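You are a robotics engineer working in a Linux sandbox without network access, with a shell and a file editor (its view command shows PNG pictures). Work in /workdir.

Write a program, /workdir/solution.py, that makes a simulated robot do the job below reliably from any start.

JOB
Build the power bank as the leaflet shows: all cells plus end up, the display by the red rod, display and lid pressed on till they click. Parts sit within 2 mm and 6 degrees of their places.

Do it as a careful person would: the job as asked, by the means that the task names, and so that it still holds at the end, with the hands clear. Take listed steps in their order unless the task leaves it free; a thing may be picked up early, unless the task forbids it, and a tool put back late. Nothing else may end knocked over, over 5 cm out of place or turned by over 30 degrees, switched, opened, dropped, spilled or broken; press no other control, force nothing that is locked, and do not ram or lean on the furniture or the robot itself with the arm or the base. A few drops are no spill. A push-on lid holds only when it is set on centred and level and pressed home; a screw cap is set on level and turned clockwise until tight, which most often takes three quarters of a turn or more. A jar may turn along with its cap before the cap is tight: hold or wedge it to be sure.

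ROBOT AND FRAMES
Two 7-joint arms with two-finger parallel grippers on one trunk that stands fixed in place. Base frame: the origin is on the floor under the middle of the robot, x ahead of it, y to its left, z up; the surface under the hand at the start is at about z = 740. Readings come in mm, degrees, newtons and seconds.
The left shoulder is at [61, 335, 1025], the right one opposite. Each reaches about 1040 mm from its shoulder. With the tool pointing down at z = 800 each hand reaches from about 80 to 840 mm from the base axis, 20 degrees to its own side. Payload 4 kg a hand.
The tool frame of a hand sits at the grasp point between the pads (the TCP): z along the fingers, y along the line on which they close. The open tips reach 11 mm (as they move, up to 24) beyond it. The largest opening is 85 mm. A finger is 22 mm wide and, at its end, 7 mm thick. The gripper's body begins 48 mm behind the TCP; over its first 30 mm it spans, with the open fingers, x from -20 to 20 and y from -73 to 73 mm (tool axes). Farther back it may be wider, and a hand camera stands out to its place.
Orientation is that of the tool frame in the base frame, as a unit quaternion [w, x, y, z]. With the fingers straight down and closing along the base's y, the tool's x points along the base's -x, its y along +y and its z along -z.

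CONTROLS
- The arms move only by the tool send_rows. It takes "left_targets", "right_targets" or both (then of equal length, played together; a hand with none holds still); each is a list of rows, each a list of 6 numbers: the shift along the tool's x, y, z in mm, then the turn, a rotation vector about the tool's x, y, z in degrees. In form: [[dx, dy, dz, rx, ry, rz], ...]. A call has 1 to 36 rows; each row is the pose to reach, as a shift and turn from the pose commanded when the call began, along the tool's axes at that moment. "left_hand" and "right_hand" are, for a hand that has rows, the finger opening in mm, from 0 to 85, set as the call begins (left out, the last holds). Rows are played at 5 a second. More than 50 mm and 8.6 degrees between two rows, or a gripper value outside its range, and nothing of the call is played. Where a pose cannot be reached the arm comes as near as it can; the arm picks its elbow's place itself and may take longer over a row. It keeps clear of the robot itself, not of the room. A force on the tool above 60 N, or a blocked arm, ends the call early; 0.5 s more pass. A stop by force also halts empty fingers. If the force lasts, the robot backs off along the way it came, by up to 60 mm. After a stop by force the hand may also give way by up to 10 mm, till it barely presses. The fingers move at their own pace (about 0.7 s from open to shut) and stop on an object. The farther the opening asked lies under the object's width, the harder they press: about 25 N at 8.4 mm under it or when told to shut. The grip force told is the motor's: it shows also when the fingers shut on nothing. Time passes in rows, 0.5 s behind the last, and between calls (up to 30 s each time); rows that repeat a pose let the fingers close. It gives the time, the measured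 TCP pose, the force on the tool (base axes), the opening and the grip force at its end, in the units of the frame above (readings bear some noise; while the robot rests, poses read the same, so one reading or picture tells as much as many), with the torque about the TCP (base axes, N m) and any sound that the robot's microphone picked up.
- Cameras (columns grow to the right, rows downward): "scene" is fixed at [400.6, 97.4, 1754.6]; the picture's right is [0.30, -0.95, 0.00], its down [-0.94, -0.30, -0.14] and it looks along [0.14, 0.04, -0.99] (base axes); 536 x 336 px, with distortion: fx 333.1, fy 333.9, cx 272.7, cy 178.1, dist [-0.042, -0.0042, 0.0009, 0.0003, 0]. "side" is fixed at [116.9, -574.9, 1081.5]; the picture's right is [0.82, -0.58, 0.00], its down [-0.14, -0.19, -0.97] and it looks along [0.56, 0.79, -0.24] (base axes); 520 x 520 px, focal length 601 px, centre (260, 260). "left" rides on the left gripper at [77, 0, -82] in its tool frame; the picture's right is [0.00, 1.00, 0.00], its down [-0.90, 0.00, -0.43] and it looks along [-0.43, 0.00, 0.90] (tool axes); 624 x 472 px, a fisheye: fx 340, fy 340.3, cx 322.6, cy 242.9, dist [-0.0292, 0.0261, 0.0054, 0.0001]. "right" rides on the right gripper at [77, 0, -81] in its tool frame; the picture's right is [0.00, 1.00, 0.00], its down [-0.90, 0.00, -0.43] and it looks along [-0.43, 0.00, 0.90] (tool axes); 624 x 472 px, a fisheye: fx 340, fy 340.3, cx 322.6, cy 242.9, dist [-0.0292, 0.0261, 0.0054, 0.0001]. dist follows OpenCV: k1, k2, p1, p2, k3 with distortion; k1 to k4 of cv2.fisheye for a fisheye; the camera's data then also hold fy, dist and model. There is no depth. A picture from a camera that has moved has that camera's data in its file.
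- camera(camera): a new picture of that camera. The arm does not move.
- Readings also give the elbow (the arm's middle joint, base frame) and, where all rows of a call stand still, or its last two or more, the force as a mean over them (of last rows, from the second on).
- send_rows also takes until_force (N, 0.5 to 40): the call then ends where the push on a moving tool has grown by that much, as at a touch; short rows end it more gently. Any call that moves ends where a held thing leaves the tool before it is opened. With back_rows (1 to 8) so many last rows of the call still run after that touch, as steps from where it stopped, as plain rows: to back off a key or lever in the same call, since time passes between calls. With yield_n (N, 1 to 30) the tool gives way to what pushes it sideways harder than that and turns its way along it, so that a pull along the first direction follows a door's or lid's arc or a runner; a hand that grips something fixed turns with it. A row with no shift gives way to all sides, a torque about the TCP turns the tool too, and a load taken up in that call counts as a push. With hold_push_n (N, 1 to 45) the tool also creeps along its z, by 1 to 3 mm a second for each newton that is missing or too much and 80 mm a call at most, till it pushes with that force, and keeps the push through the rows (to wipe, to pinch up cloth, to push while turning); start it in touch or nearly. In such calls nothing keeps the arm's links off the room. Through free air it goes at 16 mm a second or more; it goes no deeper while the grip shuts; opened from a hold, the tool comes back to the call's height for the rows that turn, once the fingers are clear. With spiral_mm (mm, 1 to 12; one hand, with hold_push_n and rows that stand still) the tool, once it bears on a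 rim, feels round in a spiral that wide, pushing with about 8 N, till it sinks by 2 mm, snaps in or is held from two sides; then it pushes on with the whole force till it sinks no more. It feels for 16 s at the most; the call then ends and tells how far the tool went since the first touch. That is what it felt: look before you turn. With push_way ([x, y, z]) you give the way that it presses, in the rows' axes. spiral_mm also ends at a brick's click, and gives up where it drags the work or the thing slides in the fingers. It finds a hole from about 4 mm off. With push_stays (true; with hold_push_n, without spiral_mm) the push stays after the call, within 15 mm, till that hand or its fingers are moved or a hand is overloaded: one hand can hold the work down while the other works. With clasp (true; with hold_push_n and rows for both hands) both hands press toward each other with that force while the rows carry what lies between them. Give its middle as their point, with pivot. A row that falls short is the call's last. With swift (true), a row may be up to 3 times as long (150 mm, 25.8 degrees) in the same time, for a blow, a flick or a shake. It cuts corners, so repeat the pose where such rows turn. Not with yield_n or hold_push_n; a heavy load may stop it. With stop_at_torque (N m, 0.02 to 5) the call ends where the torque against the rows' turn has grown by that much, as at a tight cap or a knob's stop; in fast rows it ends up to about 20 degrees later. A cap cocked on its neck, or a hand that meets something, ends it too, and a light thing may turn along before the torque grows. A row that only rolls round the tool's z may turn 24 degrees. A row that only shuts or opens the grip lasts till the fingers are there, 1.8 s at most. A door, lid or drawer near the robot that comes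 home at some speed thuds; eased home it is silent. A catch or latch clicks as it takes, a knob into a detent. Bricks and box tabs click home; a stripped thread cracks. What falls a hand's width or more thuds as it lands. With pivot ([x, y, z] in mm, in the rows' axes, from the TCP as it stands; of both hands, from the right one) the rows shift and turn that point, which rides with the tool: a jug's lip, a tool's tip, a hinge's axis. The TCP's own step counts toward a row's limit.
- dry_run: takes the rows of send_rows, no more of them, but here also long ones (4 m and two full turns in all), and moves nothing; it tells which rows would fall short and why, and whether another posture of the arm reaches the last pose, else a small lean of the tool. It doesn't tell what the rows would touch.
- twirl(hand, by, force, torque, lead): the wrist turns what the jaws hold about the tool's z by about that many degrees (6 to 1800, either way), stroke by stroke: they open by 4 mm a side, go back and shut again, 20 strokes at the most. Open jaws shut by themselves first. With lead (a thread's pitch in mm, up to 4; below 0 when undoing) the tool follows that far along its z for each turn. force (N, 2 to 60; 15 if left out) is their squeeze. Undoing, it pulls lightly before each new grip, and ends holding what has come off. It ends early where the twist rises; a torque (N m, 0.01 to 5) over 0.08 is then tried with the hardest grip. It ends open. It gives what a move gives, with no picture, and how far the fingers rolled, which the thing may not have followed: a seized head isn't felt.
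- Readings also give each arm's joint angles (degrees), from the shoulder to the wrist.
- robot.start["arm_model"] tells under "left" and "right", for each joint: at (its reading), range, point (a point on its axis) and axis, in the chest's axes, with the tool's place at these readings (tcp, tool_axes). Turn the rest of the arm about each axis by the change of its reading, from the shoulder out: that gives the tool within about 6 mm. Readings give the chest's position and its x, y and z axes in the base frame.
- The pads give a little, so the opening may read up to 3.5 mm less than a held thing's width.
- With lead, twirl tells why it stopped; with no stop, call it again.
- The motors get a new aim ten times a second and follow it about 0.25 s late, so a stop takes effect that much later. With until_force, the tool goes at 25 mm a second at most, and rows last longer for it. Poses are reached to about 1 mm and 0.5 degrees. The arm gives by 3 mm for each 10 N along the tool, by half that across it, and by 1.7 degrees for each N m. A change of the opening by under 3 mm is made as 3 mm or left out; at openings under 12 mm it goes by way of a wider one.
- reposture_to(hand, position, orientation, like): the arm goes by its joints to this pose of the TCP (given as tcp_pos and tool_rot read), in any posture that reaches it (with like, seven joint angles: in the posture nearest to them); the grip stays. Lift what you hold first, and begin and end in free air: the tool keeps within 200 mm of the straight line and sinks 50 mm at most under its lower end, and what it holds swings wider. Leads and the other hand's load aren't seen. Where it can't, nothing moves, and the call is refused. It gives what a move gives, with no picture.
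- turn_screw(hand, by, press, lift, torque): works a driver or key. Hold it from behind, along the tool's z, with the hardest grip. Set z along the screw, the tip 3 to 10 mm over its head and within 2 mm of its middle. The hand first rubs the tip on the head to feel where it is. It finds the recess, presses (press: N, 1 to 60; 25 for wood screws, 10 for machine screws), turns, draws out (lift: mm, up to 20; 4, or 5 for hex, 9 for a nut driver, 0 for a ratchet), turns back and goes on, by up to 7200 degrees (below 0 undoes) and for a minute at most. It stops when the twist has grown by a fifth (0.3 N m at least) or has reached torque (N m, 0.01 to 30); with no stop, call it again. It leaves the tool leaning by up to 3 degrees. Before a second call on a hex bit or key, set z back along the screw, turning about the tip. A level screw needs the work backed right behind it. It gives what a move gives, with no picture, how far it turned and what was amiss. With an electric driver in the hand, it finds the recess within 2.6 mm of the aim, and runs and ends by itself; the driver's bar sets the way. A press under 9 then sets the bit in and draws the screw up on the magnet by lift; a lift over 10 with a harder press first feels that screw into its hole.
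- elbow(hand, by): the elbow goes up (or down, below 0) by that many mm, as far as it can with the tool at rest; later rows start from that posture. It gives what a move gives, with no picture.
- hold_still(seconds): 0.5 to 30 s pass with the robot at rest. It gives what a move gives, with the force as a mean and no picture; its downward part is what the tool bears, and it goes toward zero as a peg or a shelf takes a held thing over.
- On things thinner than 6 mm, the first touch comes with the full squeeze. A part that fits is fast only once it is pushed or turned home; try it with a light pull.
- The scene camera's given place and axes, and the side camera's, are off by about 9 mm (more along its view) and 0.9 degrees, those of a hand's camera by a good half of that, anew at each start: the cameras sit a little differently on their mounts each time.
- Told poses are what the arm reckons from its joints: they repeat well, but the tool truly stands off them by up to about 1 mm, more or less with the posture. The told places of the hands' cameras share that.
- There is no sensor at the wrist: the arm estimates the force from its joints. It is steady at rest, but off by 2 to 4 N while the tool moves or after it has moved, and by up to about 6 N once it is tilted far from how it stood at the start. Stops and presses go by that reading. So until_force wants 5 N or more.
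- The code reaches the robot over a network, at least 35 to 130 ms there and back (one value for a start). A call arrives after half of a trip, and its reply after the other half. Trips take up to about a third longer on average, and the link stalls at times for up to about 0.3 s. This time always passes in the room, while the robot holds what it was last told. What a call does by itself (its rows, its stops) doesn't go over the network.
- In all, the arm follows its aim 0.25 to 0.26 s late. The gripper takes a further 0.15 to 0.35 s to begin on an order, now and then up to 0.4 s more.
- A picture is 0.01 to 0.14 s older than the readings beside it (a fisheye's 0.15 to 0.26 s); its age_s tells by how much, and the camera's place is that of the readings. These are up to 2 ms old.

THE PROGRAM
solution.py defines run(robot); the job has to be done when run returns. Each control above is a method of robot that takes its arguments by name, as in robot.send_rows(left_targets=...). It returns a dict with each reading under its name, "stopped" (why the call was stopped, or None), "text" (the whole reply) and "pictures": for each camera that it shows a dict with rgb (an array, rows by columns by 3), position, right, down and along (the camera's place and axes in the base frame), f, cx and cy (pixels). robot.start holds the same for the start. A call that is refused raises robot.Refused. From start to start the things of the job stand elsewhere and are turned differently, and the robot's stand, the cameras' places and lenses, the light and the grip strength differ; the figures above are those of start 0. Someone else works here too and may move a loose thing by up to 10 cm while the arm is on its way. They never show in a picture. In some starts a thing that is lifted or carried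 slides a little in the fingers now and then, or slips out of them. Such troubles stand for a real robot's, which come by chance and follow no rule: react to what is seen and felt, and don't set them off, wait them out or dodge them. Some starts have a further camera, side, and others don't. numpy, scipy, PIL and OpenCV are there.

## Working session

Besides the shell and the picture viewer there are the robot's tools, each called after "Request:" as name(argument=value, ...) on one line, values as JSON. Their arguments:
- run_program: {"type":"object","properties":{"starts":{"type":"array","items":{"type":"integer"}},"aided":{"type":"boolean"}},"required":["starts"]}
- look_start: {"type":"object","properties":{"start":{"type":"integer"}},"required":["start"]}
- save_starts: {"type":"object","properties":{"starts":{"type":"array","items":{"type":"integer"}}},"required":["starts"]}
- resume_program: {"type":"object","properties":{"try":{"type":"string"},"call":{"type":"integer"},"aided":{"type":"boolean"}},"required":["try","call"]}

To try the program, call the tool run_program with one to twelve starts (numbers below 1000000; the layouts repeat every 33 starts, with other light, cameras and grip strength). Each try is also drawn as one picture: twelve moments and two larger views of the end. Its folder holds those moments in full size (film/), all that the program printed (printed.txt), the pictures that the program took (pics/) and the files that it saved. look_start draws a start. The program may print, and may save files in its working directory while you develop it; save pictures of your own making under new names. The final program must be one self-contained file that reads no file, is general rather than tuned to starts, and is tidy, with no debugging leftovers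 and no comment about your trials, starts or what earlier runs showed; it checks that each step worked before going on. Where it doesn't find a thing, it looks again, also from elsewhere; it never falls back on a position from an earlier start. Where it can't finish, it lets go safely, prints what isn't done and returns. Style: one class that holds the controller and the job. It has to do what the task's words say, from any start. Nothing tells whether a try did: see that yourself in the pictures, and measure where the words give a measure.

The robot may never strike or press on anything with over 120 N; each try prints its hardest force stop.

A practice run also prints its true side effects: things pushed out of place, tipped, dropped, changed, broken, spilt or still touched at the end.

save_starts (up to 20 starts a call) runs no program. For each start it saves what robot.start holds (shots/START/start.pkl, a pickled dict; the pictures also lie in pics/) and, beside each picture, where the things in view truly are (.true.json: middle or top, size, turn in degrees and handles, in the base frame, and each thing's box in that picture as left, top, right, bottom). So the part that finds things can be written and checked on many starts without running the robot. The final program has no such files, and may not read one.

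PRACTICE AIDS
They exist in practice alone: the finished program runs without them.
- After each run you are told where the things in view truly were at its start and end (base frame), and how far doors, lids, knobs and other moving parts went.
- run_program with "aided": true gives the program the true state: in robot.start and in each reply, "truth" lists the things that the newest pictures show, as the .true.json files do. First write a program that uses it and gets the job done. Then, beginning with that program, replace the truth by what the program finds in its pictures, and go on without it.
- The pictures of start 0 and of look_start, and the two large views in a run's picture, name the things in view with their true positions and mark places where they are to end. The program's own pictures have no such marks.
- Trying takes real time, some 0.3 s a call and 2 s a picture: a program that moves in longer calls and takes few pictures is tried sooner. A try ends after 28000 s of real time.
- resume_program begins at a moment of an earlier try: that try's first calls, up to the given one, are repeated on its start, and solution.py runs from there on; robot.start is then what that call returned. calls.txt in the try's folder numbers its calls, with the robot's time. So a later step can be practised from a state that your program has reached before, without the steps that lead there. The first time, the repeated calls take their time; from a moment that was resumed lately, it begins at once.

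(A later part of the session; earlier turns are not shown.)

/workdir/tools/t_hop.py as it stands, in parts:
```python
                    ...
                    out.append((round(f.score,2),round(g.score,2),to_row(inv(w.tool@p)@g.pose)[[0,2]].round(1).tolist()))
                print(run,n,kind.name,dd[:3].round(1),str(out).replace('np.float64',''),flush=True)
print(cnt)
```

View /workdir/runs/057_start512/film.png

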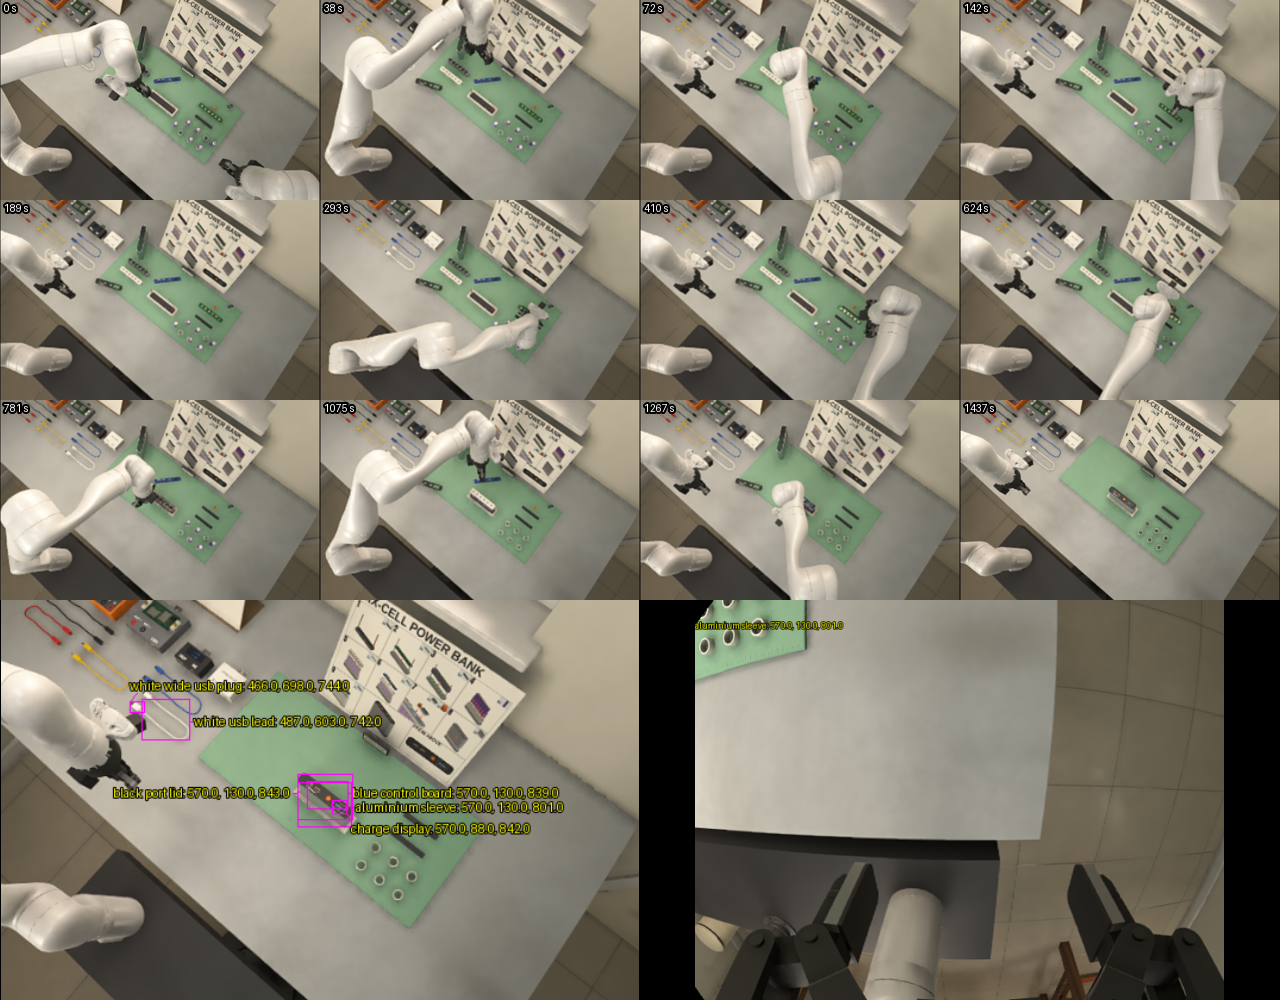

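```bash
cd /workdir; grep -n -vE "^(  FIT|  SEE)" runs/057_start512/log.txt | sed 's/np.float64//g' | cut -c1-200 | sed -n 1,150p
```

```text
1:  mv l call 4 t 13 [567.   161.2  220.1  -19.11] e [ 0.15  0.09 -0.1 ]    F [0.5, -0.6, 1.0] o 85.3  load None
2:  view 0 t 14
3:  view 1 t 18
4:  view 2 t 22
5:  view 3 t 25
6:  view 4 t 32
7:  view 5 t 35
8:  view 6 t 39
9:  view 7 t 42
10:  view 8 t 46
11:  view 9 t 49
12:CAL left [570.45 130.46 756.49 -89.99   0.     0.  ] [ 2.25  2.59  7.58 -0.37  0.26 -0.1 ]
13:  view 10 t 59
14:  view 11 t 63
15:  view 12 t 66
16:  view 13 t 76
17:  view 14 t 79
18:  view 15 t 84
19:  view 16 t 87
20:  view 17 t 90
21:  view 18 t 93
22:CAL right [570.11 130.19 756.65 -89.96   0.     0.  ] [-3.62 -1.86 -1.23  0.29  0.6  -0.39]
23:STOCK 95s
24:    cell True [307.04 -10.13 -10.46  -0.    -0.03  -0.07] sc 0.75 st 0.03 m 1.42
25:    grey holder True [-214.93   69.95  -10.81    0.06   -0.01   -0.01] sc 0.78 st 0.02 m 1.40
26:    sleeve True [-269.98  176.19  -11.17  119.9    -0.     -2.27] sc 0.61 st 0.03 m 1.40
27:    control board True [-57.01 109.98 -11.37  45.58  -0.03  -0.26] sc 0.79 st 0.02 m 1.40
28:    white holder True [-215.05   10.13  -10.55    0.02   -0.03    0.14] sc 0.71 st 0.02 m 1.38
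29:    cell True [118.16 -47.16 -10.85  -0.    -0.     0.06] sc 0.72 st 0.02 m 1.36
30:    spring board True [215.21 110.13  -3.3    0.09  -0.01  -0.09] sc 0.78 st 0.10 m 1.33
31:    button True [215.08 144.07 -10.43   0.    -0.01   0.  ] sc 0.67 st 0.00 m 1.31
32:    cell True [269.97 -60.27 -10.5    0.     0.02  -0.15] sc 0.66 st 0.00 m 1.30
33:    lid True [-273.15  -96.9   -11.06   20.8     0.05    0.27] sc 0.66 st 0.03 m 1.27
34:    cell True [159.85  -5.5  -10.78  -0.     0.17  -0.21] sc 0.61 st 0.00 m 1.26
35:    cell True [215.06  -5.41 -10.59  -0.     0.04  -0.14] sc 0.62 st 0.00 m 1.25
36:    cell True [215.25 -60.16 -10.58  -0.    -0.03  -0.03] sc 0.59 st 0.00 m 1.24
37:    display True [271.15 197.17 -10.53  56.08   0.03   0.08] sc 0.70 st 0.00 m 1.08
38:PLAN 0 spring board call 62 ('spring board', 'right', (1, 0, 0, 0), 0, 'cost 1.1', 'direct') 0s
39:  view 19 t 127
40:    fit spring board sc 0.43 n 454 pose [215.72 109.72 -10.46  -0.25  -0.01   0.01] d [ 0.51 -0.41  0.04  0.01 -0.01 -0.34]
41:    fit spring board sc 0.64 n 454 pose [214.76 109.94  -3.43  -0.04  -0.07   0.02] d [-0.44 -0.19  0.07  0.02 -0.07 -0.12]
42:    fit spring board sc 0.64 n 454 pose [214.73 109.94  -3.3   -0.04  -0.05  -0.07] d [-0.47 -0.19  0.    0.01 -0.03 -0.13]
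43:  REVIEW spring board True [214.76 109.94  -3.43  -0.04  -0.07   0.02] sc 0.64 st 0.00
44:  mv r call 67 t 134 [214.16 110.24  36.25 179.96] e [ 0.57  0.31 -0.17] 9   F [-0.8, 0.1, 0.9] o 27.3  load None
45:  view 20 t 135
46:    fit spring board sc 0.66 n 454 pose [214.69 109.89  -3.26  -0.    -0.15   0.02] d [-0.07 -0.05  0.17  0.   -0.08  0.03]
47:  mv r call 70 t 136 [214.96 110.14  22.55 179.96] e [-0.23  0.21  0.32] 9   F [-0.2, 0.7, 0.8] o 27.3  load None
48:  mv r call 71 t 138 [214.86 111.84  25.95 179.96] e [-0.13  1.91 -3.08]  STOP stopped in row 2 (right hand): the held thing left the tool; the commanded pose is now the measured one F [-0.4, 0.3, 
49:PRINT Setback: the right arm was stopped on its way
50:  mv r call 72 t 140 [214.86 111.74  25.85 179.96] e [-0.  -0.1  0.1]    F [-0.3, 0.5, 0.8] o 20.9  load None
51:  view 21 t 146
52:  view 22 t 150
53:  view 23 t 153
54:  view 24 t 156
55:  mv l call 88 t 163 [-104.82   99.77  204.01   81.04] e [-0.55  0.88  0.99]    F [1.0, -0.8, 0.4] o 85.3  load None
56:  view 25 t 164
57:  view 26 t 167
58:  view 27 t 170
59:  view 28 t 174
60:    fit cell sc 0.77 n 662 pose [306.95 -10.06 -10.44  -0.     0.02  -0.06] d [-0.09  0.07  0.06 -0.06  0.02 -0.  ]
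61:    fit cell sc 0.77 n 662 pose [306.96 -10.09 -10.42  -0.     0.01  -0.09] d [-0.09  0.04  0.03 -0.03  0.04 -0.  ]
62:    fit grey holder sc 0.79 n 1830 pose [-215.16   69.82  -10.85    0.06   -0.02   -0.18] d [-0.23 -0.13 -0.35 -0.18 -0.02 -0.  ]
63:    fit grey holder sc 0.79 n 1831 pose [-215.18   69.82  -10.91    0.06   -0.02   -0.19] d [-0.26 -0.13 -0.1  -0.18 -0.01 -0.01]
64:    fit sleeve sc 0.43 n 1281 pose [-268.71  177.31  -10.12  119.88    0.     -2.35] d [ 0.34 -1.65  0.38 -2.35  0.   -0.02]
65:    fit sleeve sc 0.60 n 1283 pose [-268.57  177.48  -10.8   119.89   -0.03   -3.43] d [ 0.42 -1.87  0.29 -1.16 -0.03 -0.01]
66:    fit control board sc 0.80 n 1231 pose [-57.07 109.96 -11.38  45.58  -0.1   -0.18] d [-0.05  0.03 -0.88 -0.18 -0.1  -0.  ]
67:    fit control board sc 0.64 n 1231 pose [ -57.04  110.    -11.31 -134.4     0.02    0.26] d [ 0.   -0.03 -0.81  0.26  0.02  0.01]
68:    fit control board sc 0.81 n 1231 pose [-57.06 109.94 -11.51  45.59  -0.1   -0.35] d [-0.06  0.01 -0.14 -0.09 -0.07  0.01]
69:    fit white holder sc 0.67 n 1514 pose [-215.09   10.06  -10.53    0.     -0.     -0.05] d [-0.03 -0.07 -0.03 -0.05 -0.   -0.02]
70:    fit white holder sc 0.67 n 1514 pose [-215.08   10.08  -10.52    0.     -0.01    0.08] d [-0.03 -0.05  0.03 -0.06  0.02 -0.02]
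71:    fit cell sc 0.75 n 661 pose [118.07 -47.23 -10.71  -0.    -0.01  -0.07] d [-0.09 -0.07 -0.21 -0.07 -0.01 -0.  ]
72:    fit cell sc 0.74 n 661 pose [118.07 -47.23 -10.81  -0.     0.01  -0.06] d [-0.08 -0.07  0.04 -0.13  0.01 -0.  ]
73:    fit button sc 0.69 n 178 pose [215.03 144.26 -10.59  -0.     0.    -0.02] d [-0.05  0.19 -0.09 -0.02  0.   -0.  ]
74:    fit button sc 0.69 n 178 pose [215.03 144.24 -10.54  -0.    -0.    -0.02] d [-0.06  0.17 -0.11 -0.02  0.   -0.  ]
75:    fit cell sc 0.65 n 659 pose [270.03 -59.83 -10.64  -0.    -0.06   0.17] d [ 0.07  0.43 -0.14  0.17 -0.06 -0.  ]
76:    fit cell sc 0.53 n 658 pose [270.09 -59.92  -0.07   0.     0.02  -0.47] d [ 0.12  0.35 -0.07 -0.47  0.02  0.  ]
77:    fit cell sc 0.65 n 659 pose [270.03 -59.98 -10.63   0.    -0.05   0.04] d [ 0.06  0.29 -0.12  0.19 -0.07 -0.  ]
78:    fit lid sc 0.69 n 1486 pose [-273.12  -97.01  -11.16   20.95   -0.07    0.15] d [-0.01 -0.12 -0.66  0.15 -0.07  0.15]
79:    fit lid sc 0.55 n 1486 pose [-273.05  -96.96  -11.22 -159.06    0.06   -0.17] d [-0.07  0.1  -0.72 -0.17  0.06  0.14]
80:    fit lid sc 0.69 n 1487 pose [-273.12  -97.02  -11.27   20.96   -0.09    0.35] d [-0.02 -0.13 -0.21  0.07 -0.13  0.16]
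81:    fit cell sc 0.65 n 591 pose [159.91  -4.76 -10.69   0.     0.14   0.23] d [ 0.06  0.73 -0.19  0.23  0.14 -0.  ]
82:    fit cell sc 0.47 n 571 pose [160.01  -4.87  -0.18   0.     0.03   0.19] d [ 0.16  0.63 -0.18  0.19  0.03 -0.  ]
83:    fit cell sc 0.66 n 591 pose [159.78  -4.82 -10.85  -0.     0.3    0.17] d [-0.07  0.68 -0.07  0.38  0.13 -0.  ]
84:    fit cell sc 0.62 n 643 pose [214.96  -5.29 -10.74  -0.     0.    -0.11] d [-0.09  0.12 -0.24 -0.11  0.   -0.  ]
85:    fit cell sc 0.51 n 614 pose [214.88  -5.1   -0.12  -0.    -0.06   0.14] d [-0.17  0.31 -0.12  0.14 -0.06 -0.  ]
86:    fit cell sc 0.63 n 643 pose [214.89  -5.48 -10.77  -0.     0.06  -0.28] d [-0.17 -0.06 -0.17 -0.14  0.02 -0.  ]
87:    fit cell sc 0.61 n 662 pose [215.4  -59.75 -10.61  -0.    -0.17   0.3 ] d [ 0.14  0.42 -0.11  0.3  -0.17 -0.  ]
88:    fit cell sc 0.48 n 662 pose [215.34 -59.99  -0.14  -0.    -0.01   0.03] d [ 0.08  0.17 -0.14  0.03 -0.01 -0.  ]
89:    fit cell sc 0.61 n 662 pose [215.44 -59.75 -10.64  -0.    -0.2    0.29] d [ 0.18  0.41 -0.05  0.32 -0.17  0.  ]
90:    fit display sc 0.71 n 684 pose [271.13 197.3  -10.58  56.21   0.01   0.07] d [ 0.09  0.09 -0.08  0.07  0.01  0.13]
91:    fit display sc 0.67 n 678 pose [ 271.41  197.73  -10.6  -123.59    0.     -0.07] d [-0.6  -0.1  -0.1  -0.07  0.    0.33]
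92:    fit display sc 0.71 n 684 pose [271.12 197.3  -10.59  56.21   0.04   0.15] d [ 0.08  0.1  -0.07  0.07  0.01  0.13]
93:STOCK 9s
94:    cell True [306.95 -10.06 -10.44  -0.     0.02  -0.06] sc 0.77 st 0.01 m 0.00
95:    grey holder True [-215.16   69.82  -10.85    0.06   -0.02   -0.18] sc 0.79 st 0.02 m 0.00
96:    sleeve True [-268.57  177.48  -10.8   119.89   -0.03   -3.43] sc 0.60 st 0.03 m 0.00
97:    control board True [-57.06 109.94 -11.51  45.59  -0.1   -0.35] sc 0.81 st 0.02 m 0.00
98:    white holder True [-215.08   10.08  -10.52    0.     -0.01    0.08] sc 0.67 st 0.02 m 0.00
99:    cell True [118.07 -47.23 -10.71  -0.    -0.01  -0.07] sc 0.75 st 0.02 m 0.00
100:    button True [215.03 144.26 -10.59  -0.     0.    -0.02] sc 0.69 st 0.00 m 0.00
101:    cell True [270.03 -59.83 -10.64  -0.    -0.06   0.17] sc 0.65 st 0.01 m 0.00
102:    lid True [-273.12  -97.01  -11.16   20.95   -0.07    0.15] sc 0.69 st 0.03 m 0.00
103:    cell True [159.78  -4.82 -10.85  -0.     0.3    0.17] sc 0.66 st 0.00 m 0.00
104:    cell True [214.89  -5.48 -10.77  -0.     0.06  -0.28] sc 0.63 st 0.01 m 0.00
105:    cell True [215.44 -59.75 -10.64  -0.    -0.2    0.29] sc 0.61 st 0.00 m 0.00
106:    display True [271.12 197.3  -10.59  56.21   0.04   0.15] sc 0.71 st 0.01 m 0.00
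107:    spring board True [215.03 110.14  -3.47   0.14  -0.02  -0.17] sc 0.73 st 0.12 m 1.15
108:PLAN 0 spring board call 99 ('spring board', 'right', (1, 0, 0, 0), 0, 'cost 1.6', 'direct') 0s
109:  view 29 t 194
110:    fit spring board sc 0.48 n 454 pose [214.45 110.19 -10.39  -0.27   0.03  -0.  ] d [-0.59  0.05  0.11 -0.    0.03 -0.4 ]
111:    fit spring board sc 0.77 n 454 pose [214.94 109.8   -3.39  -0.     0.07   0.  ] d [-0.1  -0.34  0.11  0.    0.07 -0.14]
112:    fit spring board sc 0.77 n 454 pose [214.94 109.8   -3.36  -0.01   0.04  -0.16] d [-0.09 -0.35  0.11  0.01  0.06 -0.14]
113:  REVIEW spring board True [214.94 109.8   -3.36  -0.01   0.04  -0.16] sc 0.77 st 0.04
114:  mv r call 105 t 201 [215.36 110.34  35.55   0.12] e [ 0.4  -0.47  0.59] 9   F [0.5, 2.1, 0.4] o 26.4  load None
115:  view 30 t 202
116:    fit spring board sc 0.73 n 454 pose [215.07 109.68  -3.05   0.02   0.07  -0.12] d [ 0.13 -0.12  0.31  0.05  0.03  0.03]
117:  mv r call 108 t 203 [215.66 110.44  23.05   0.12] e [ 0.7  -0.57 -0.12] 9   F [1.3, 1.2, -0.5] o 26.4  load None
118:  mv r call 109 t 204 [215.66 110.44  23.25   0.12] e [ 0.7  -0.57 -0.32]    F [1.2, 1.1, -0.4] o 12.5  load None
119:  mv r call 110 t 205 [215.66 110.44  23.45   0.12] e [ 0.7  -0.57 -0.52]    F [0.8, 1.0, 0.0] o 12.5  load None
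120:  view 31 t 206
121:    fit spring board sc 0.69 n 302 pose [ 215.12  110.52   -2.74 -179.9    -0.11    0.06] d [-0.09 -0.16  0.53 -0.13 -0.28 -0.03]
122:    fit spring board sc 0.61 n 300 pose [ 214.73  110.51   -3.06 -179.9    -0.12    0.08] d [-0.69 -0.15  0.21 -0.1  -0.29 -0.02]
123:    fit spring board sc 0.70 n 301 pose [ 215.17  110.52   -2.68 -179.9    -0.09    0.06] d [ 0.87 -0.16  0.59 -0.13 -0.26 -0.02]
124:  HAND spring board [-0.09 -0.16  0.53 -0.13 -0.28 -0.03] 
125:  mv r call 113 t 208 [215.26 110.34  37.65   0.12] e [ 0.3  -0.47  0.28]  STOP stopped in row 3 (right hand): the held thing left the tool; the commanded pose is now the measured one F [-1.1, 0.7
126:PRINT Setback: the spring board slipped out of the fingers
127:  mv r call 114 t 209 [215.26 110.34  37.55   0.12] e [-0.  -0.   0.1]    F [-1.1, 0.6, -1.0] o 10.7  load None
128:  mv r call 117 t 217 [123.45  94.5  201.65 119.29] e [0.61 0.61 0.87]    F [-0.8, 1.7, 0.6] o 85.3  load None
129:  view 32 t 218
130:  view 33 t 221
131:  view 34 t 224
132:  view 35 t 228
133:  mv l call 130 t 234 [-104.42   99.97  204.51   80.7 ] e [-0.29  1.24  0.49]    F [0.3, 0.5, -1.4] o 85.3  load None
134:  view 36 t 235
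135:  view 37 t 238
136:  view 38 t 242
137:  view 39 t 245
138:    fit cell sc 0.75 n 662 pose [307.   -10.01 -10.47  -0.     0.04   0.02] d [ 0.05  0.05  0.03  0.02  0.04 -0.  ]
139:    fit cell sc 0.75 n 662 pose [306.99 -10.04 -10.46  -0.     0.05  -0.01] d [ 0.04  0.02 -0.02  0.05  0.03 -0.  ]
140:    fit grey holder sc 0.78 n 1819 pose [-215.     69.83  -10.87    0.08   -0.04   -0.1 ] d [ 0.16  0.01 -0.37 -0.1  -0.04  0.02]
141:    fit grey holder sc 0.78 n 1819 pose [-215.01   69.8   -10.94    0.08   -0.04   -0.21] d [ 0.15 -0.02 -0.09 -0.03 -0.02  0.02]
142:    fit sleeve sc 0.44 n 1281 pose [-268.74  177.46  -10.33  119.84   -0.04   -2.2 ] d [ 0.06  0.16  0.17 -2.2  -0.04 -0.05]
143:    fit sleeve sc 0.61 n 1283 pose [-268.63  177.61  -11.38  119.9    -0.03   -3.45] d [ 0.14  0.02 -0.57 -0.01  0.    0.01]
144:    fit control board sc 0.80 n 1231 pose [-56.76 110.03 -11.28  45.6   -0.11  -0.3 ] d [ 0.28 -0.15 -0.78 -0.3  -0.11  0.01]
145:    fit control board sc 0.64 n 1231 pose [ -56.76  110.03  -11.28 -134.38    0.06    0.32] d [-0.28  0.15 -0.78  0.32  0.06  0.03]
146:    fit control board sc 0.80 n 1231 pose [-56.75 110.   -11.42  45.61  -0.13  -0.47] d [ 0.25 -0.18  0.09 -0.12 -0.03  0.02]
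147:    fit white holder sc 0.60 n 1513 pose [-214.92   10.07  -10.37   -0.03   -0.06   -0.05] d [ 0.17 -0.01  0.13 -0.05 -0.06 -0.04]
148:    fit white holder sc 0.60 n 1513 pose [-214.92   10.08  -10.38   -0.03   -0.07    0.03] d [ 0.16  0.    0.14 -0.05 -0.06 -0.04]
149:    fit cell sc 0.72 n 661 pose [118.2  -47.48 -10.63  -0.    -0.04  -0.22] d [ 0.14 -0.25 -0.13 -0.22 -0.04  0.  ]
150:    fit cell sc 0.71 n 661 pose [118.21 -47.5  -10.72  -0.    -0.03  -0.24] d [ 0.14 -0.27 -0.01 -0.17 -0.02  0.  ]
```

```bash
cd /workdir; cat src/p2_parts.py src/p2c_hold.py
```

```text
# ---------------------------------------------------------------- the bench, in the jig's frame

TABLE, MAT, CEILING = -16.5, -10.5, 110
SAG = 18
ROD = 65.5
PITCH = 20.8
BORES = PITCH * np.arange(-2.5, 3)

JIG_FRAME = [slab(0, 83, 24.6, 2.5, -10, 0, "t"), slab(0, 73.1, 14.6, 0.2, -5, 0, "h")]
RODS = [disc(x, 1.55, 4, 82, "s") for x in (-ROD, ROD)]
JIG = shape(*JIG_FRAME, *RODS)
RISERS = [(shift(y=110), slab(215, 50, 6.5, 0, MAT, -3.5)), (shift(y=52), slab(215, 50, 6.5, 0, MAT, -3.5))]
GROUND = [(shift(), slab(0, 2000, 2000, 0, -60, TABLE)), (shift(y=55), slab(0, 340, 160, 0, -60, MAT)), *RISERS]
RINGS = [(shift(y=y), disc(x, 13.2, MAT, 0)) for x in (160, 215, 270) for y in (-5, -60)]
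RING_BOXES = np.array([apply(pose, box_of(ring)) for pose, ring in RINGS])
MAT_BOXES = np.array([apply(pose, box_of(prism)) + [[-1], [1]] for pose, prism in GROUND[1:]])
SIGN = shift(y=209), slab(0, 40, 9, 0, MAT, 23)
LEAFLET = frame((0, 236, TABLE), roll=-28) @ shift(y=10), slab(-12, 252, 10, 0, 0, 320)
CHARGER = shift(y=98), slab(-525, 150, 45, 0, TABLE, 20)
CABLES = shift(y=-45), slab(-550, 152, 68, 0, TABLE, -11)
SCREENS = [(LEAFLET[0], box_of(LEAFLET[1]))]
FIXTURES = [
    (shift(), JIG_FRAME[0]), (shift(), slab(0, 71.5, 13.1, 8.5, 0, 4.2)),
    *[(shift(), disc(x, 2.5, 0, 85)) for x in (-ROD, ROD)],
    *RINGS, SIGN, LEAFLET, CHARGER, CABLES]
LOOK_ALIKES = [SIGN, LEAFLET, CHARGER, (shift(), JIG_FRAME[0])]
STACK = shift(), slab(0, 68, 6, 0, -10, 85)

# Regions to search: the spots that the right hand looks at (the left one mirrors them), middle and half size.
ON_MAT = ((100, 135), (300, 135), (300, -75), (100, -75)), (0, 20), (440, 260)
ROUND_MAT = ((100, -250), (340, -250), (500, -130), (500, 90)), (0, -80), (660, 360)


def ground_under(spot, half, things=()):
    """Points all over a foot of that half size, and the height under them of the ground or of low things on it."""
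    foot = np.array(list(itertools.product(np.linspace(-1, 1, 29), np.linspace(-1, 1, 9), [0]))) * (*half, 1)
    points, heights = apply(frame((*spot[:2, 3], 0), heading(spot)), foot), np.full(len(foot), TABLE)
    for pose, prism in [*GROUND, *things]:
        above, below = (apply(inv(pose), points + (0, 0, z)) for z in (50, -50))
        tops = (50 - 100 * free_share(above, below, box_of(prism))).round(1)
        heights = np.maximum(heights, tops) if tops.max() < 25 else heights
    return foot, heights


def settled(spot, half, things):
    """The ways in which a flat foot of that half size can come to rest at a spot, on the things or not, as poses."""
    planes = set()
    for foot, heights in (ground_under(spot, half), ground_under(spot, half, things)):
        planes |= {(height, 0, 0) for height in heights if np.mean(heights == height) > 0.4}
        if np.ptp(heights):
            planes |= {tuple(linprog((1, x, y), -np.c_[np.ones(len(foot)), foot[:, :2]], -heights,
                                     bounds=(None, None)).x.round(3))
                       for x, y in np.array([(0.08, 0), (-0.08, 0), (0, 0.3), (0, -0.3)]) * half}
    return [frame((*spot[:2, 3], z), heading(spot), *np.degrees(np.arctan((-along, across))))
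            for z, along, across in planes if np.hypot(along, across) < 0.7]


def solids(obstacles):
    """Packs (pose, prism) pairs into arrays."""
    return SimpleNamespace(
        centres=np.array([apply(pose, box_of(prism).mean(0)) for pose, prism in obstacles]),
        axes=np.array([pose[:3, :3].T for pose, _ in obstacles]),
        cores=np.array([(*(prism.half - prism.radius), (prism.high - prism.low) / 2) for _, prism in obstacles]),
        radii=np.array([prism.radius for _, prism in obstacles]))


def clearance(pose, boxes, packed):
    """Least gap between boxes that ride with the pose and the solids, by separating axes."""
    own = np.broadcast_to(pose[:3, :3].T, packed.axes.shape)
    crossed = np.cross(packed.axes[:, :, None], own[:, None]).reshape(-1, 9, 3) + (0, 0, 1e-6)
    axes = np.concatenate([packed.axes, own, crossed / norm(crossed, axis=2, keepdims=True)], 1)
    shares = np.abs(axes @ packed.axes.transpose(0, 2, 1))
    theirs = (shares * packed.cores[:, None]).sum(2) + packed.radii[:, None] * norm(shares[..., :2], axis=2)
    ours = np.abs(axes @ pose[:3, :3]) @ (boxes[:, 1] - boxes[:, 0]).T / 2
    apart = np.abs(axes @ apply(pose, boxes.mean(1)).T - axes @ packed.centres[..., None])
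    return (apart - ours - theirs[..., None]).max(1).min()


GROUND_SOLIDS = solids(GROUND)


# ---------------------------------------------------------------- the parts

def rod_holes(z):
    return [disc(x, 2.1, 0, z, "h") for x in (-ROD, ROD)]


def resting(body, pitch=0, roll=0):
    """A way to lie: the part's pose over the middle of its foot, and the foot's half size."""
    turn = frame(pitch=pitch, roll=roll) @ shift(z=-body.high / 2)
    spans = np.abs(turn[:3, :3]) @ (*body.half, body.high / 2)
    foot = np.maximum(spans[:2] - (0.3, 0.95 if abs(pitch) == 90 else 0) * np.array(body.radius), 0.5)
    return SimpleNamespace(pose=shift(z=spans[2]) @ turn, foot=foot, upright=not (pitch or roll))


def grip_of(width, tip, span, length, offsets=(0,), pose=shift(), tilts=(0, 15, 30, 45, 60), max_tilt=30):
    """A way to take a part by two faces that are width apart and 2 * length long.

    tip is the usual height of the finger tips on the part and span the heights that they may have;
    pose places the grip, offsets move it along the faces and tilts lean the hand; max_tilt is
    the most that the hand may lean while it fits the part, below 0 for a grip that only moves it.
    """
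    return SimpleNamespace(width=width, tip=tip, span=span, length=length, offsets=offsets,
                           pose=pose, tilts=tilts, max_tilt=max_tilt)


def kind_of(name, prisms, colour, grips, lying=(), directed=False, mottle=0.11):
    """A kind of part: colour is its tint and mottle how far it may look off that,
    lying its other ways to lie; directed if its ends differ."""
    body = prisms[0]
    return SimpleNamespace(
        name=name, model=shape(*prisms), body=body, colour=np.array(colour), mottle=mottle, grips=grips,
        directed=directed, round=body.half[0] == body.radius, repeating=any(prism.x == BORES[0] for prism in prisms),
        solids=[body] + [prism for prism in prisms[1:] if "o" in prism.edges or not prism.edges],
        rests=[resting(body, *angles) for angles in ((), *lying)])


def end_grip(width, tip, span):
    """A grip from beyond an end of a long part, to draw it out of a tight spot."""
    return grip_of(width, tip, span, 62, (-56, 56), tilts=(0, 30, 45, 60), max_tilt=-1)


NEUTRAL = (-0.02, -0.03)
ALONG = (0, -18, 18, -36, 36)
SPRING_BOARD = kind_of(
    "spring board", [slab(0, 70, 11, 7.4, 0, 1.6, "t"), *rod_holes(1.6), *[disc(x, 6.4, 0, 1.6, "h") for x in BORES],
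                     slab(0, 58.4, 6.4, 6.4, 1.6, 5.2)],
    (-0.25, -0.21), [grip_of(22, -3.5, (-5.8, -2), 60, ALONG),
                     grip_of(12.6, 1.8, (1.8, 2), 60, (0, -PITCH, PITCH), tilts=(0,))], mottle=0.17)
GREY_HOLDER = kind_of(
    "grey holder", [slab(0, 70.5, 12, 7.6, 0, 18, "tbs"), *rod_holes(18), *[disc(x, 9.5, 0, 18, "h") for x in BORES]],
    NEUTRAL, [grip_of(24, 5, (2, 11), 60, ALONG), end_grip(24, 9, (2, 13))])
CELL = kind_of(
    "cell", [disc(0, 9.1, 0, 65), disc(0, 9.05, 1, 64, "tbs"), disc(0, 7.4, 0, 65, "h"), disc(0, 3.3, 0, 65, "h")],
    (0.12, 0.22), [grip_of(18.2, 35, (20, 55), 0),
                   grip_of(18.2, 26, (20, 55), 0, (-3, 3), tilts=(45, 60, 90, 135), max_tilt=-1),
                   *[grip_of(width, tip, (-9, 9), 32, offsets, frame((0, 0, 32.5), 0, pitch) @ frame(yaw=yaw), (0,), -1)
                     for width, tip, offsets, yaw in ((18.2, -3, range(-27, 28, 9), 0), (65, -2, (0, -6, 6), 90))
                     for pitch in (90, -90)]],
    [(90, 0), (0, 180)], mottle=0.09)
WHITE_HOLDER = kind_of(
    "white holder", [slab(0, 70.5, 12, 7.55, 0, 12, "tbs"), *rod_holes(12), *[disc(x, 4.5, 0, 12, "h") for x in BORES]],
    NEUTRAL, [grip_of(24, 2.5, (2, 7), 60, ALONG), end_grip(24, 2.5, (2, 7))])
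CONTROL_BOARD = kind_of(
    "control board", [slab(0, 70, 11, 7.4, 0, 1.6, "t"), *rod_holes(1.6),
                      *[slab(x, 7.4, 3.7, 0.2, 1.6, 13.3, "to") for x in (-44, -22)],
                      slab(12, 4.5, 4.5, 0.2, 1.6, 5.2, "to"), slab(42, 13, 5.9, 0.2, 1.6, 5.1, "tbo")],
    (-0.11, 0.2), [grip_of(7.4, 3.8, (2.8, 8), 17, (0, -11, 11), shift(x=-33))], directed=True)
DISPLAY = kind_of(
    "display", [slab(0, 15, 8, 0.3, 0, 8, "bs"), slab(0, 14.25, 7.15, 0.2, 0, 8, "h"),
                slab(-1.2, 10.75, 4.65, 0.2, 0, 8, "h"), slab(10.4, 1, 1.85, 0.2, 0, 8, "h"),
                *[slab(x, 1.85, 2.65, 0.2, 0, 8, "h") for x in (-8.25, -3.65, 0.9, 5.5)]],
    (-0.04, 0), [grip_of(16, 2.2, (2, 4.5), 14, (0, -8, 8), max_tilt=15),
                 grip_of(30, 2, (2, 4.5), 6, (0, -5, 5), frame(yaw=90), max_tilt=-1)], directed=True)
BUTTON = kind_of(
    "button", [disc(0, 6, 1.5, 10.5), disc(0, 5.95, 1.5, 9.5, "tso"), disc(0, 7.3, 0.45, 1.5, "b")],
    (0.26, -0.2), [grip_of(12, 2.8, (2, 6), 0, (0, -6, 6), max_tilt=15),
                   grip_of(12, -3.5, (-4, 7.5), 0, (-2.5, 2.5), tilts=(45,), max_tilt=-1),
                   grip_of(10.5, -4, (-6, 0), 0, (0, -6, 6), frame((0, 0, 5.25), roll=90), (0,), -1)], [(96, 0)])
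SLEEVE = kind_of(
    "sleeve", [slab(0, 73, 14.6, 10, 0, 88, "tbs"), slab(0, 71.5, 13.1, 8.5, 0, 88, "h")],
    (-0.07, -0.06), [grip_of(29.2, 63, (40, 75), 60, ALONG), end_grip(29.2, 63, (40, 75))], [(0, 90)])
LID = kind_of(
    "lid", [slab(0, 73, 14.55, 10.2, 6.5, 9, "tbo"), *[slab(x, 8, 4.2, 0.2, 0, 9, "h") for x in (-44, -22)],
            disc(12, 6.8, 0, 9, "h"), slab(42, 15.8, 8.6, 0.2, 0, 9, "h")],
    NEUTRAL, [grip_of(29, 4.5, (2, 4.5), 60, ALONG[:3], max_tilt=0),
              grip_of(29, 2, (2, 5), 60, ALONG, max_tilt=-1), end_grip(29, 2, (2, 5))], directed=True)


def step_of(kind, x, z, entry, touch, on=None, aside=55, drop=0, clicks=False):
    """A step of the leaflet: the part's seat in the jig, the height at which it first meets the stack,
    where on it the finger tips may press, the part that it is aligned with, how far beside the stack
    it is checked and how far above its seat it is let go."""
    return SimpleNamespace(kind=kind, pose=shift(x, 0, z), entry=entry, touch=touch, on=on, aside=aside,
                           drop=drop, clicks=clicks)


STEPS = [
    step_of(SPRING_BOARD, 0, 4.2, 84, shift(z=5.2), drop=5),
    step_of(GREY_HOLDER, 0, 5.9, 84, shift(z=18)),
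    *[step_of(CELL, x, 8.8, 24, frame((0, 0, 65), 90), on=GREY_HOLDER) for x in BORES],
    step_of(WHITE_HOLDER, 0, 64, 84, shift(z=12)),
    step_of(CONTROL_BOARD, 0, 75.7, 84, shift(-33, 0, 13.3)),
    step_of(DISPLAY, 42, 81.3, 85, shift(z=8), on=CONTROL_BOARD, aside=44, drop=0.7, clicks=True),
    step_of(BUTTON, 12, 82.2, 85, None, on=CONTROL_BOARD, aside=44),
    step_of(SLEEVE, 0, 0, 86, shift(-7, -16, 88), on=WHITE_HOLDER),
    step_of(LID, 0, 82, 90, shift(-7, 0, 9), on=CONTROL_BOARD, aside=44, drop=2, clicks=True)]
KINDS = {step.kind.name: step.kind for step in STEPS}
NUDGES = np.array([(0, -0.9), (0, 0.9), (-1, 0), (1, 0)])


# ---------------------------------------------------------------- ways to hold a part

PAD = np.array(list(itertools.product(np.arange(-11, 11.1, 0.5), [0], np.arange(-30, 0.1, 0.5))))


@functools.cache
def holds(name, final):
    """The ways to hold the kind of part of that name by its outside, best first; if final, only those that can fit it.

    tool is the tool's pose on the part while it is carried, approach its pose as the fingers shut
    and lead the pose from which it comes; twin turns the part into a pose that looks the same.
    """
    kind, ways = KINDS[name], []
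    for number, grip in enumerate(kind.grips):
        rolls = (0,) if final else (0, -4, 4, -8, 8, -14, 14)
        for offset, tilt in itertools.product(grip.offsets, range(-135, 136, 15)):
            if abs(tilt) not in grip.tilts or (final and abs(tilt) > grip.max_tilt):
                continue
            height = grip.tip + 11 * abs(np.sin(np.radians(tilt)))
            pad = apply(pointing((offset, 0, height), 0, tilt), PAD)
            lowest = pad[np.abs(pad[:, 0]) < grip.length + 0.3, 2].min(initial=np.inf)
            fingers = pointing((0, 0, 0), 0, tilt) @ shift(z=-tip_length(grip.width))
            for roll, opening in itertools.product(rolls, (grip.width + 14, grip.width + 8)):
                rise = max(0, grip.span[0] - grip.tip + (opening / 2 + 7) * abs(np.sin(np.radians(roll))))
                cost = ((tilt / 22) ** 2 + max(tilt, 0) / 10 + abs(offset) / 9 + abs(roll) * 1.2 + number
                        + (opening < grip.width + 10))
                for yaw in range(0, 360, 15 if kind.round else 180) if lowest + rise <= grip.span[1] else ():
                    tips = grip.pose @ frame(yaw=yaw * kind.directed) @ shift(offset, 0, height + rise)
                    approach = tips @ frame(roll=roll) @ fingers
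                    ways.append(SimpleNamespace(
                        name=(number, offset, tilt, yaw * kind.directed), cost=cost, width=grip.width,
                        opening=opening, roll=roll, drop=max(0, 0.8 - grip.tip), swings=False,
                        tool=tips @ frame(roll=roll / 2 * (kind.body.high < 30)) @ fingers,
                        approach=approach, lead=approach, twin=frame(yaw=0 if kind.directed else yaw)))
    return sorted(ways, key=lambda way: way.cost)


def wall_holds():
    """The ways to pinch a lying sleeve's upper wall through an open end.

    The hand comes in on a slant, and the sleeve swings into line with the fingers as it is lifted.
    """
    ways = []
    for slant, offset, yaw, end in itertools.product((40, 45, 50), (0, -25, 25), (0, 180), (0, 180)):
        wall, fingers = shift(offset, 13.85, 80), pointing((0, 0, -5), yaw) @ shift(z=-tip_length(8))
        approach = wall @ frame(roll=-slant) @ fingers
        ways.append(SimpleNamespace(
            name=(slant, offset, yaw), cost=slant / 5 + abs(offset) / 9, width=1.5, opening=22, roll=0, drop=0,
            swings=True, tool=wall @ fingers, approach=approach, lead=shift(z=22) @ approach,
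            twin=frame((0, 0, 44), pitch=end) @ shift(z=-44)))
    return ways


def shoves(part, turn):
    """The ways to set the shut fingers behind a part that is to be pushed at a turn to its spot's x."""
    ahead = inv(part.rest.pose) @ frame(yaw=turn)
    for prism, yaw, tilt in itertools.product(part.kind.solids, range(0, 360, 90), (0, -20, 20, -40, 40)):
        corners = corners_of(inv(ahead), box_of(prism))
        top = corners[:, 2].max()
        if top > 5:
            tips = corners[:, 0].min() - 17, corners[:, 1].mean(), np.clip(top - 9, 2.8, 5) + abs(tilt) / 5
            tool = ahead @ pointing(tips, yaw, tilt) @ shift(z=-tip_length(0))
            yield SimpleNamespace(cost=20 + abs(tilt) / 10 + 3 * (yaw % 180 == 0), width=0, opening=0,
                                  approach=tool, lead=tool, twin=shift())


def release_pose(part, hold):
    """The pose in which to let go of a part, so that it comes to rest as it is placed."""
    return shift(z=hold.drop) @ part.pose if part.rest.upright else part.pose @ hold.twin


def without(parts, part):
    return [other for other in parts if other is not part]


def cheapest(plans):
    return min(filter(None, plans), key=lambda plan: plan.cost, default=None)
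```

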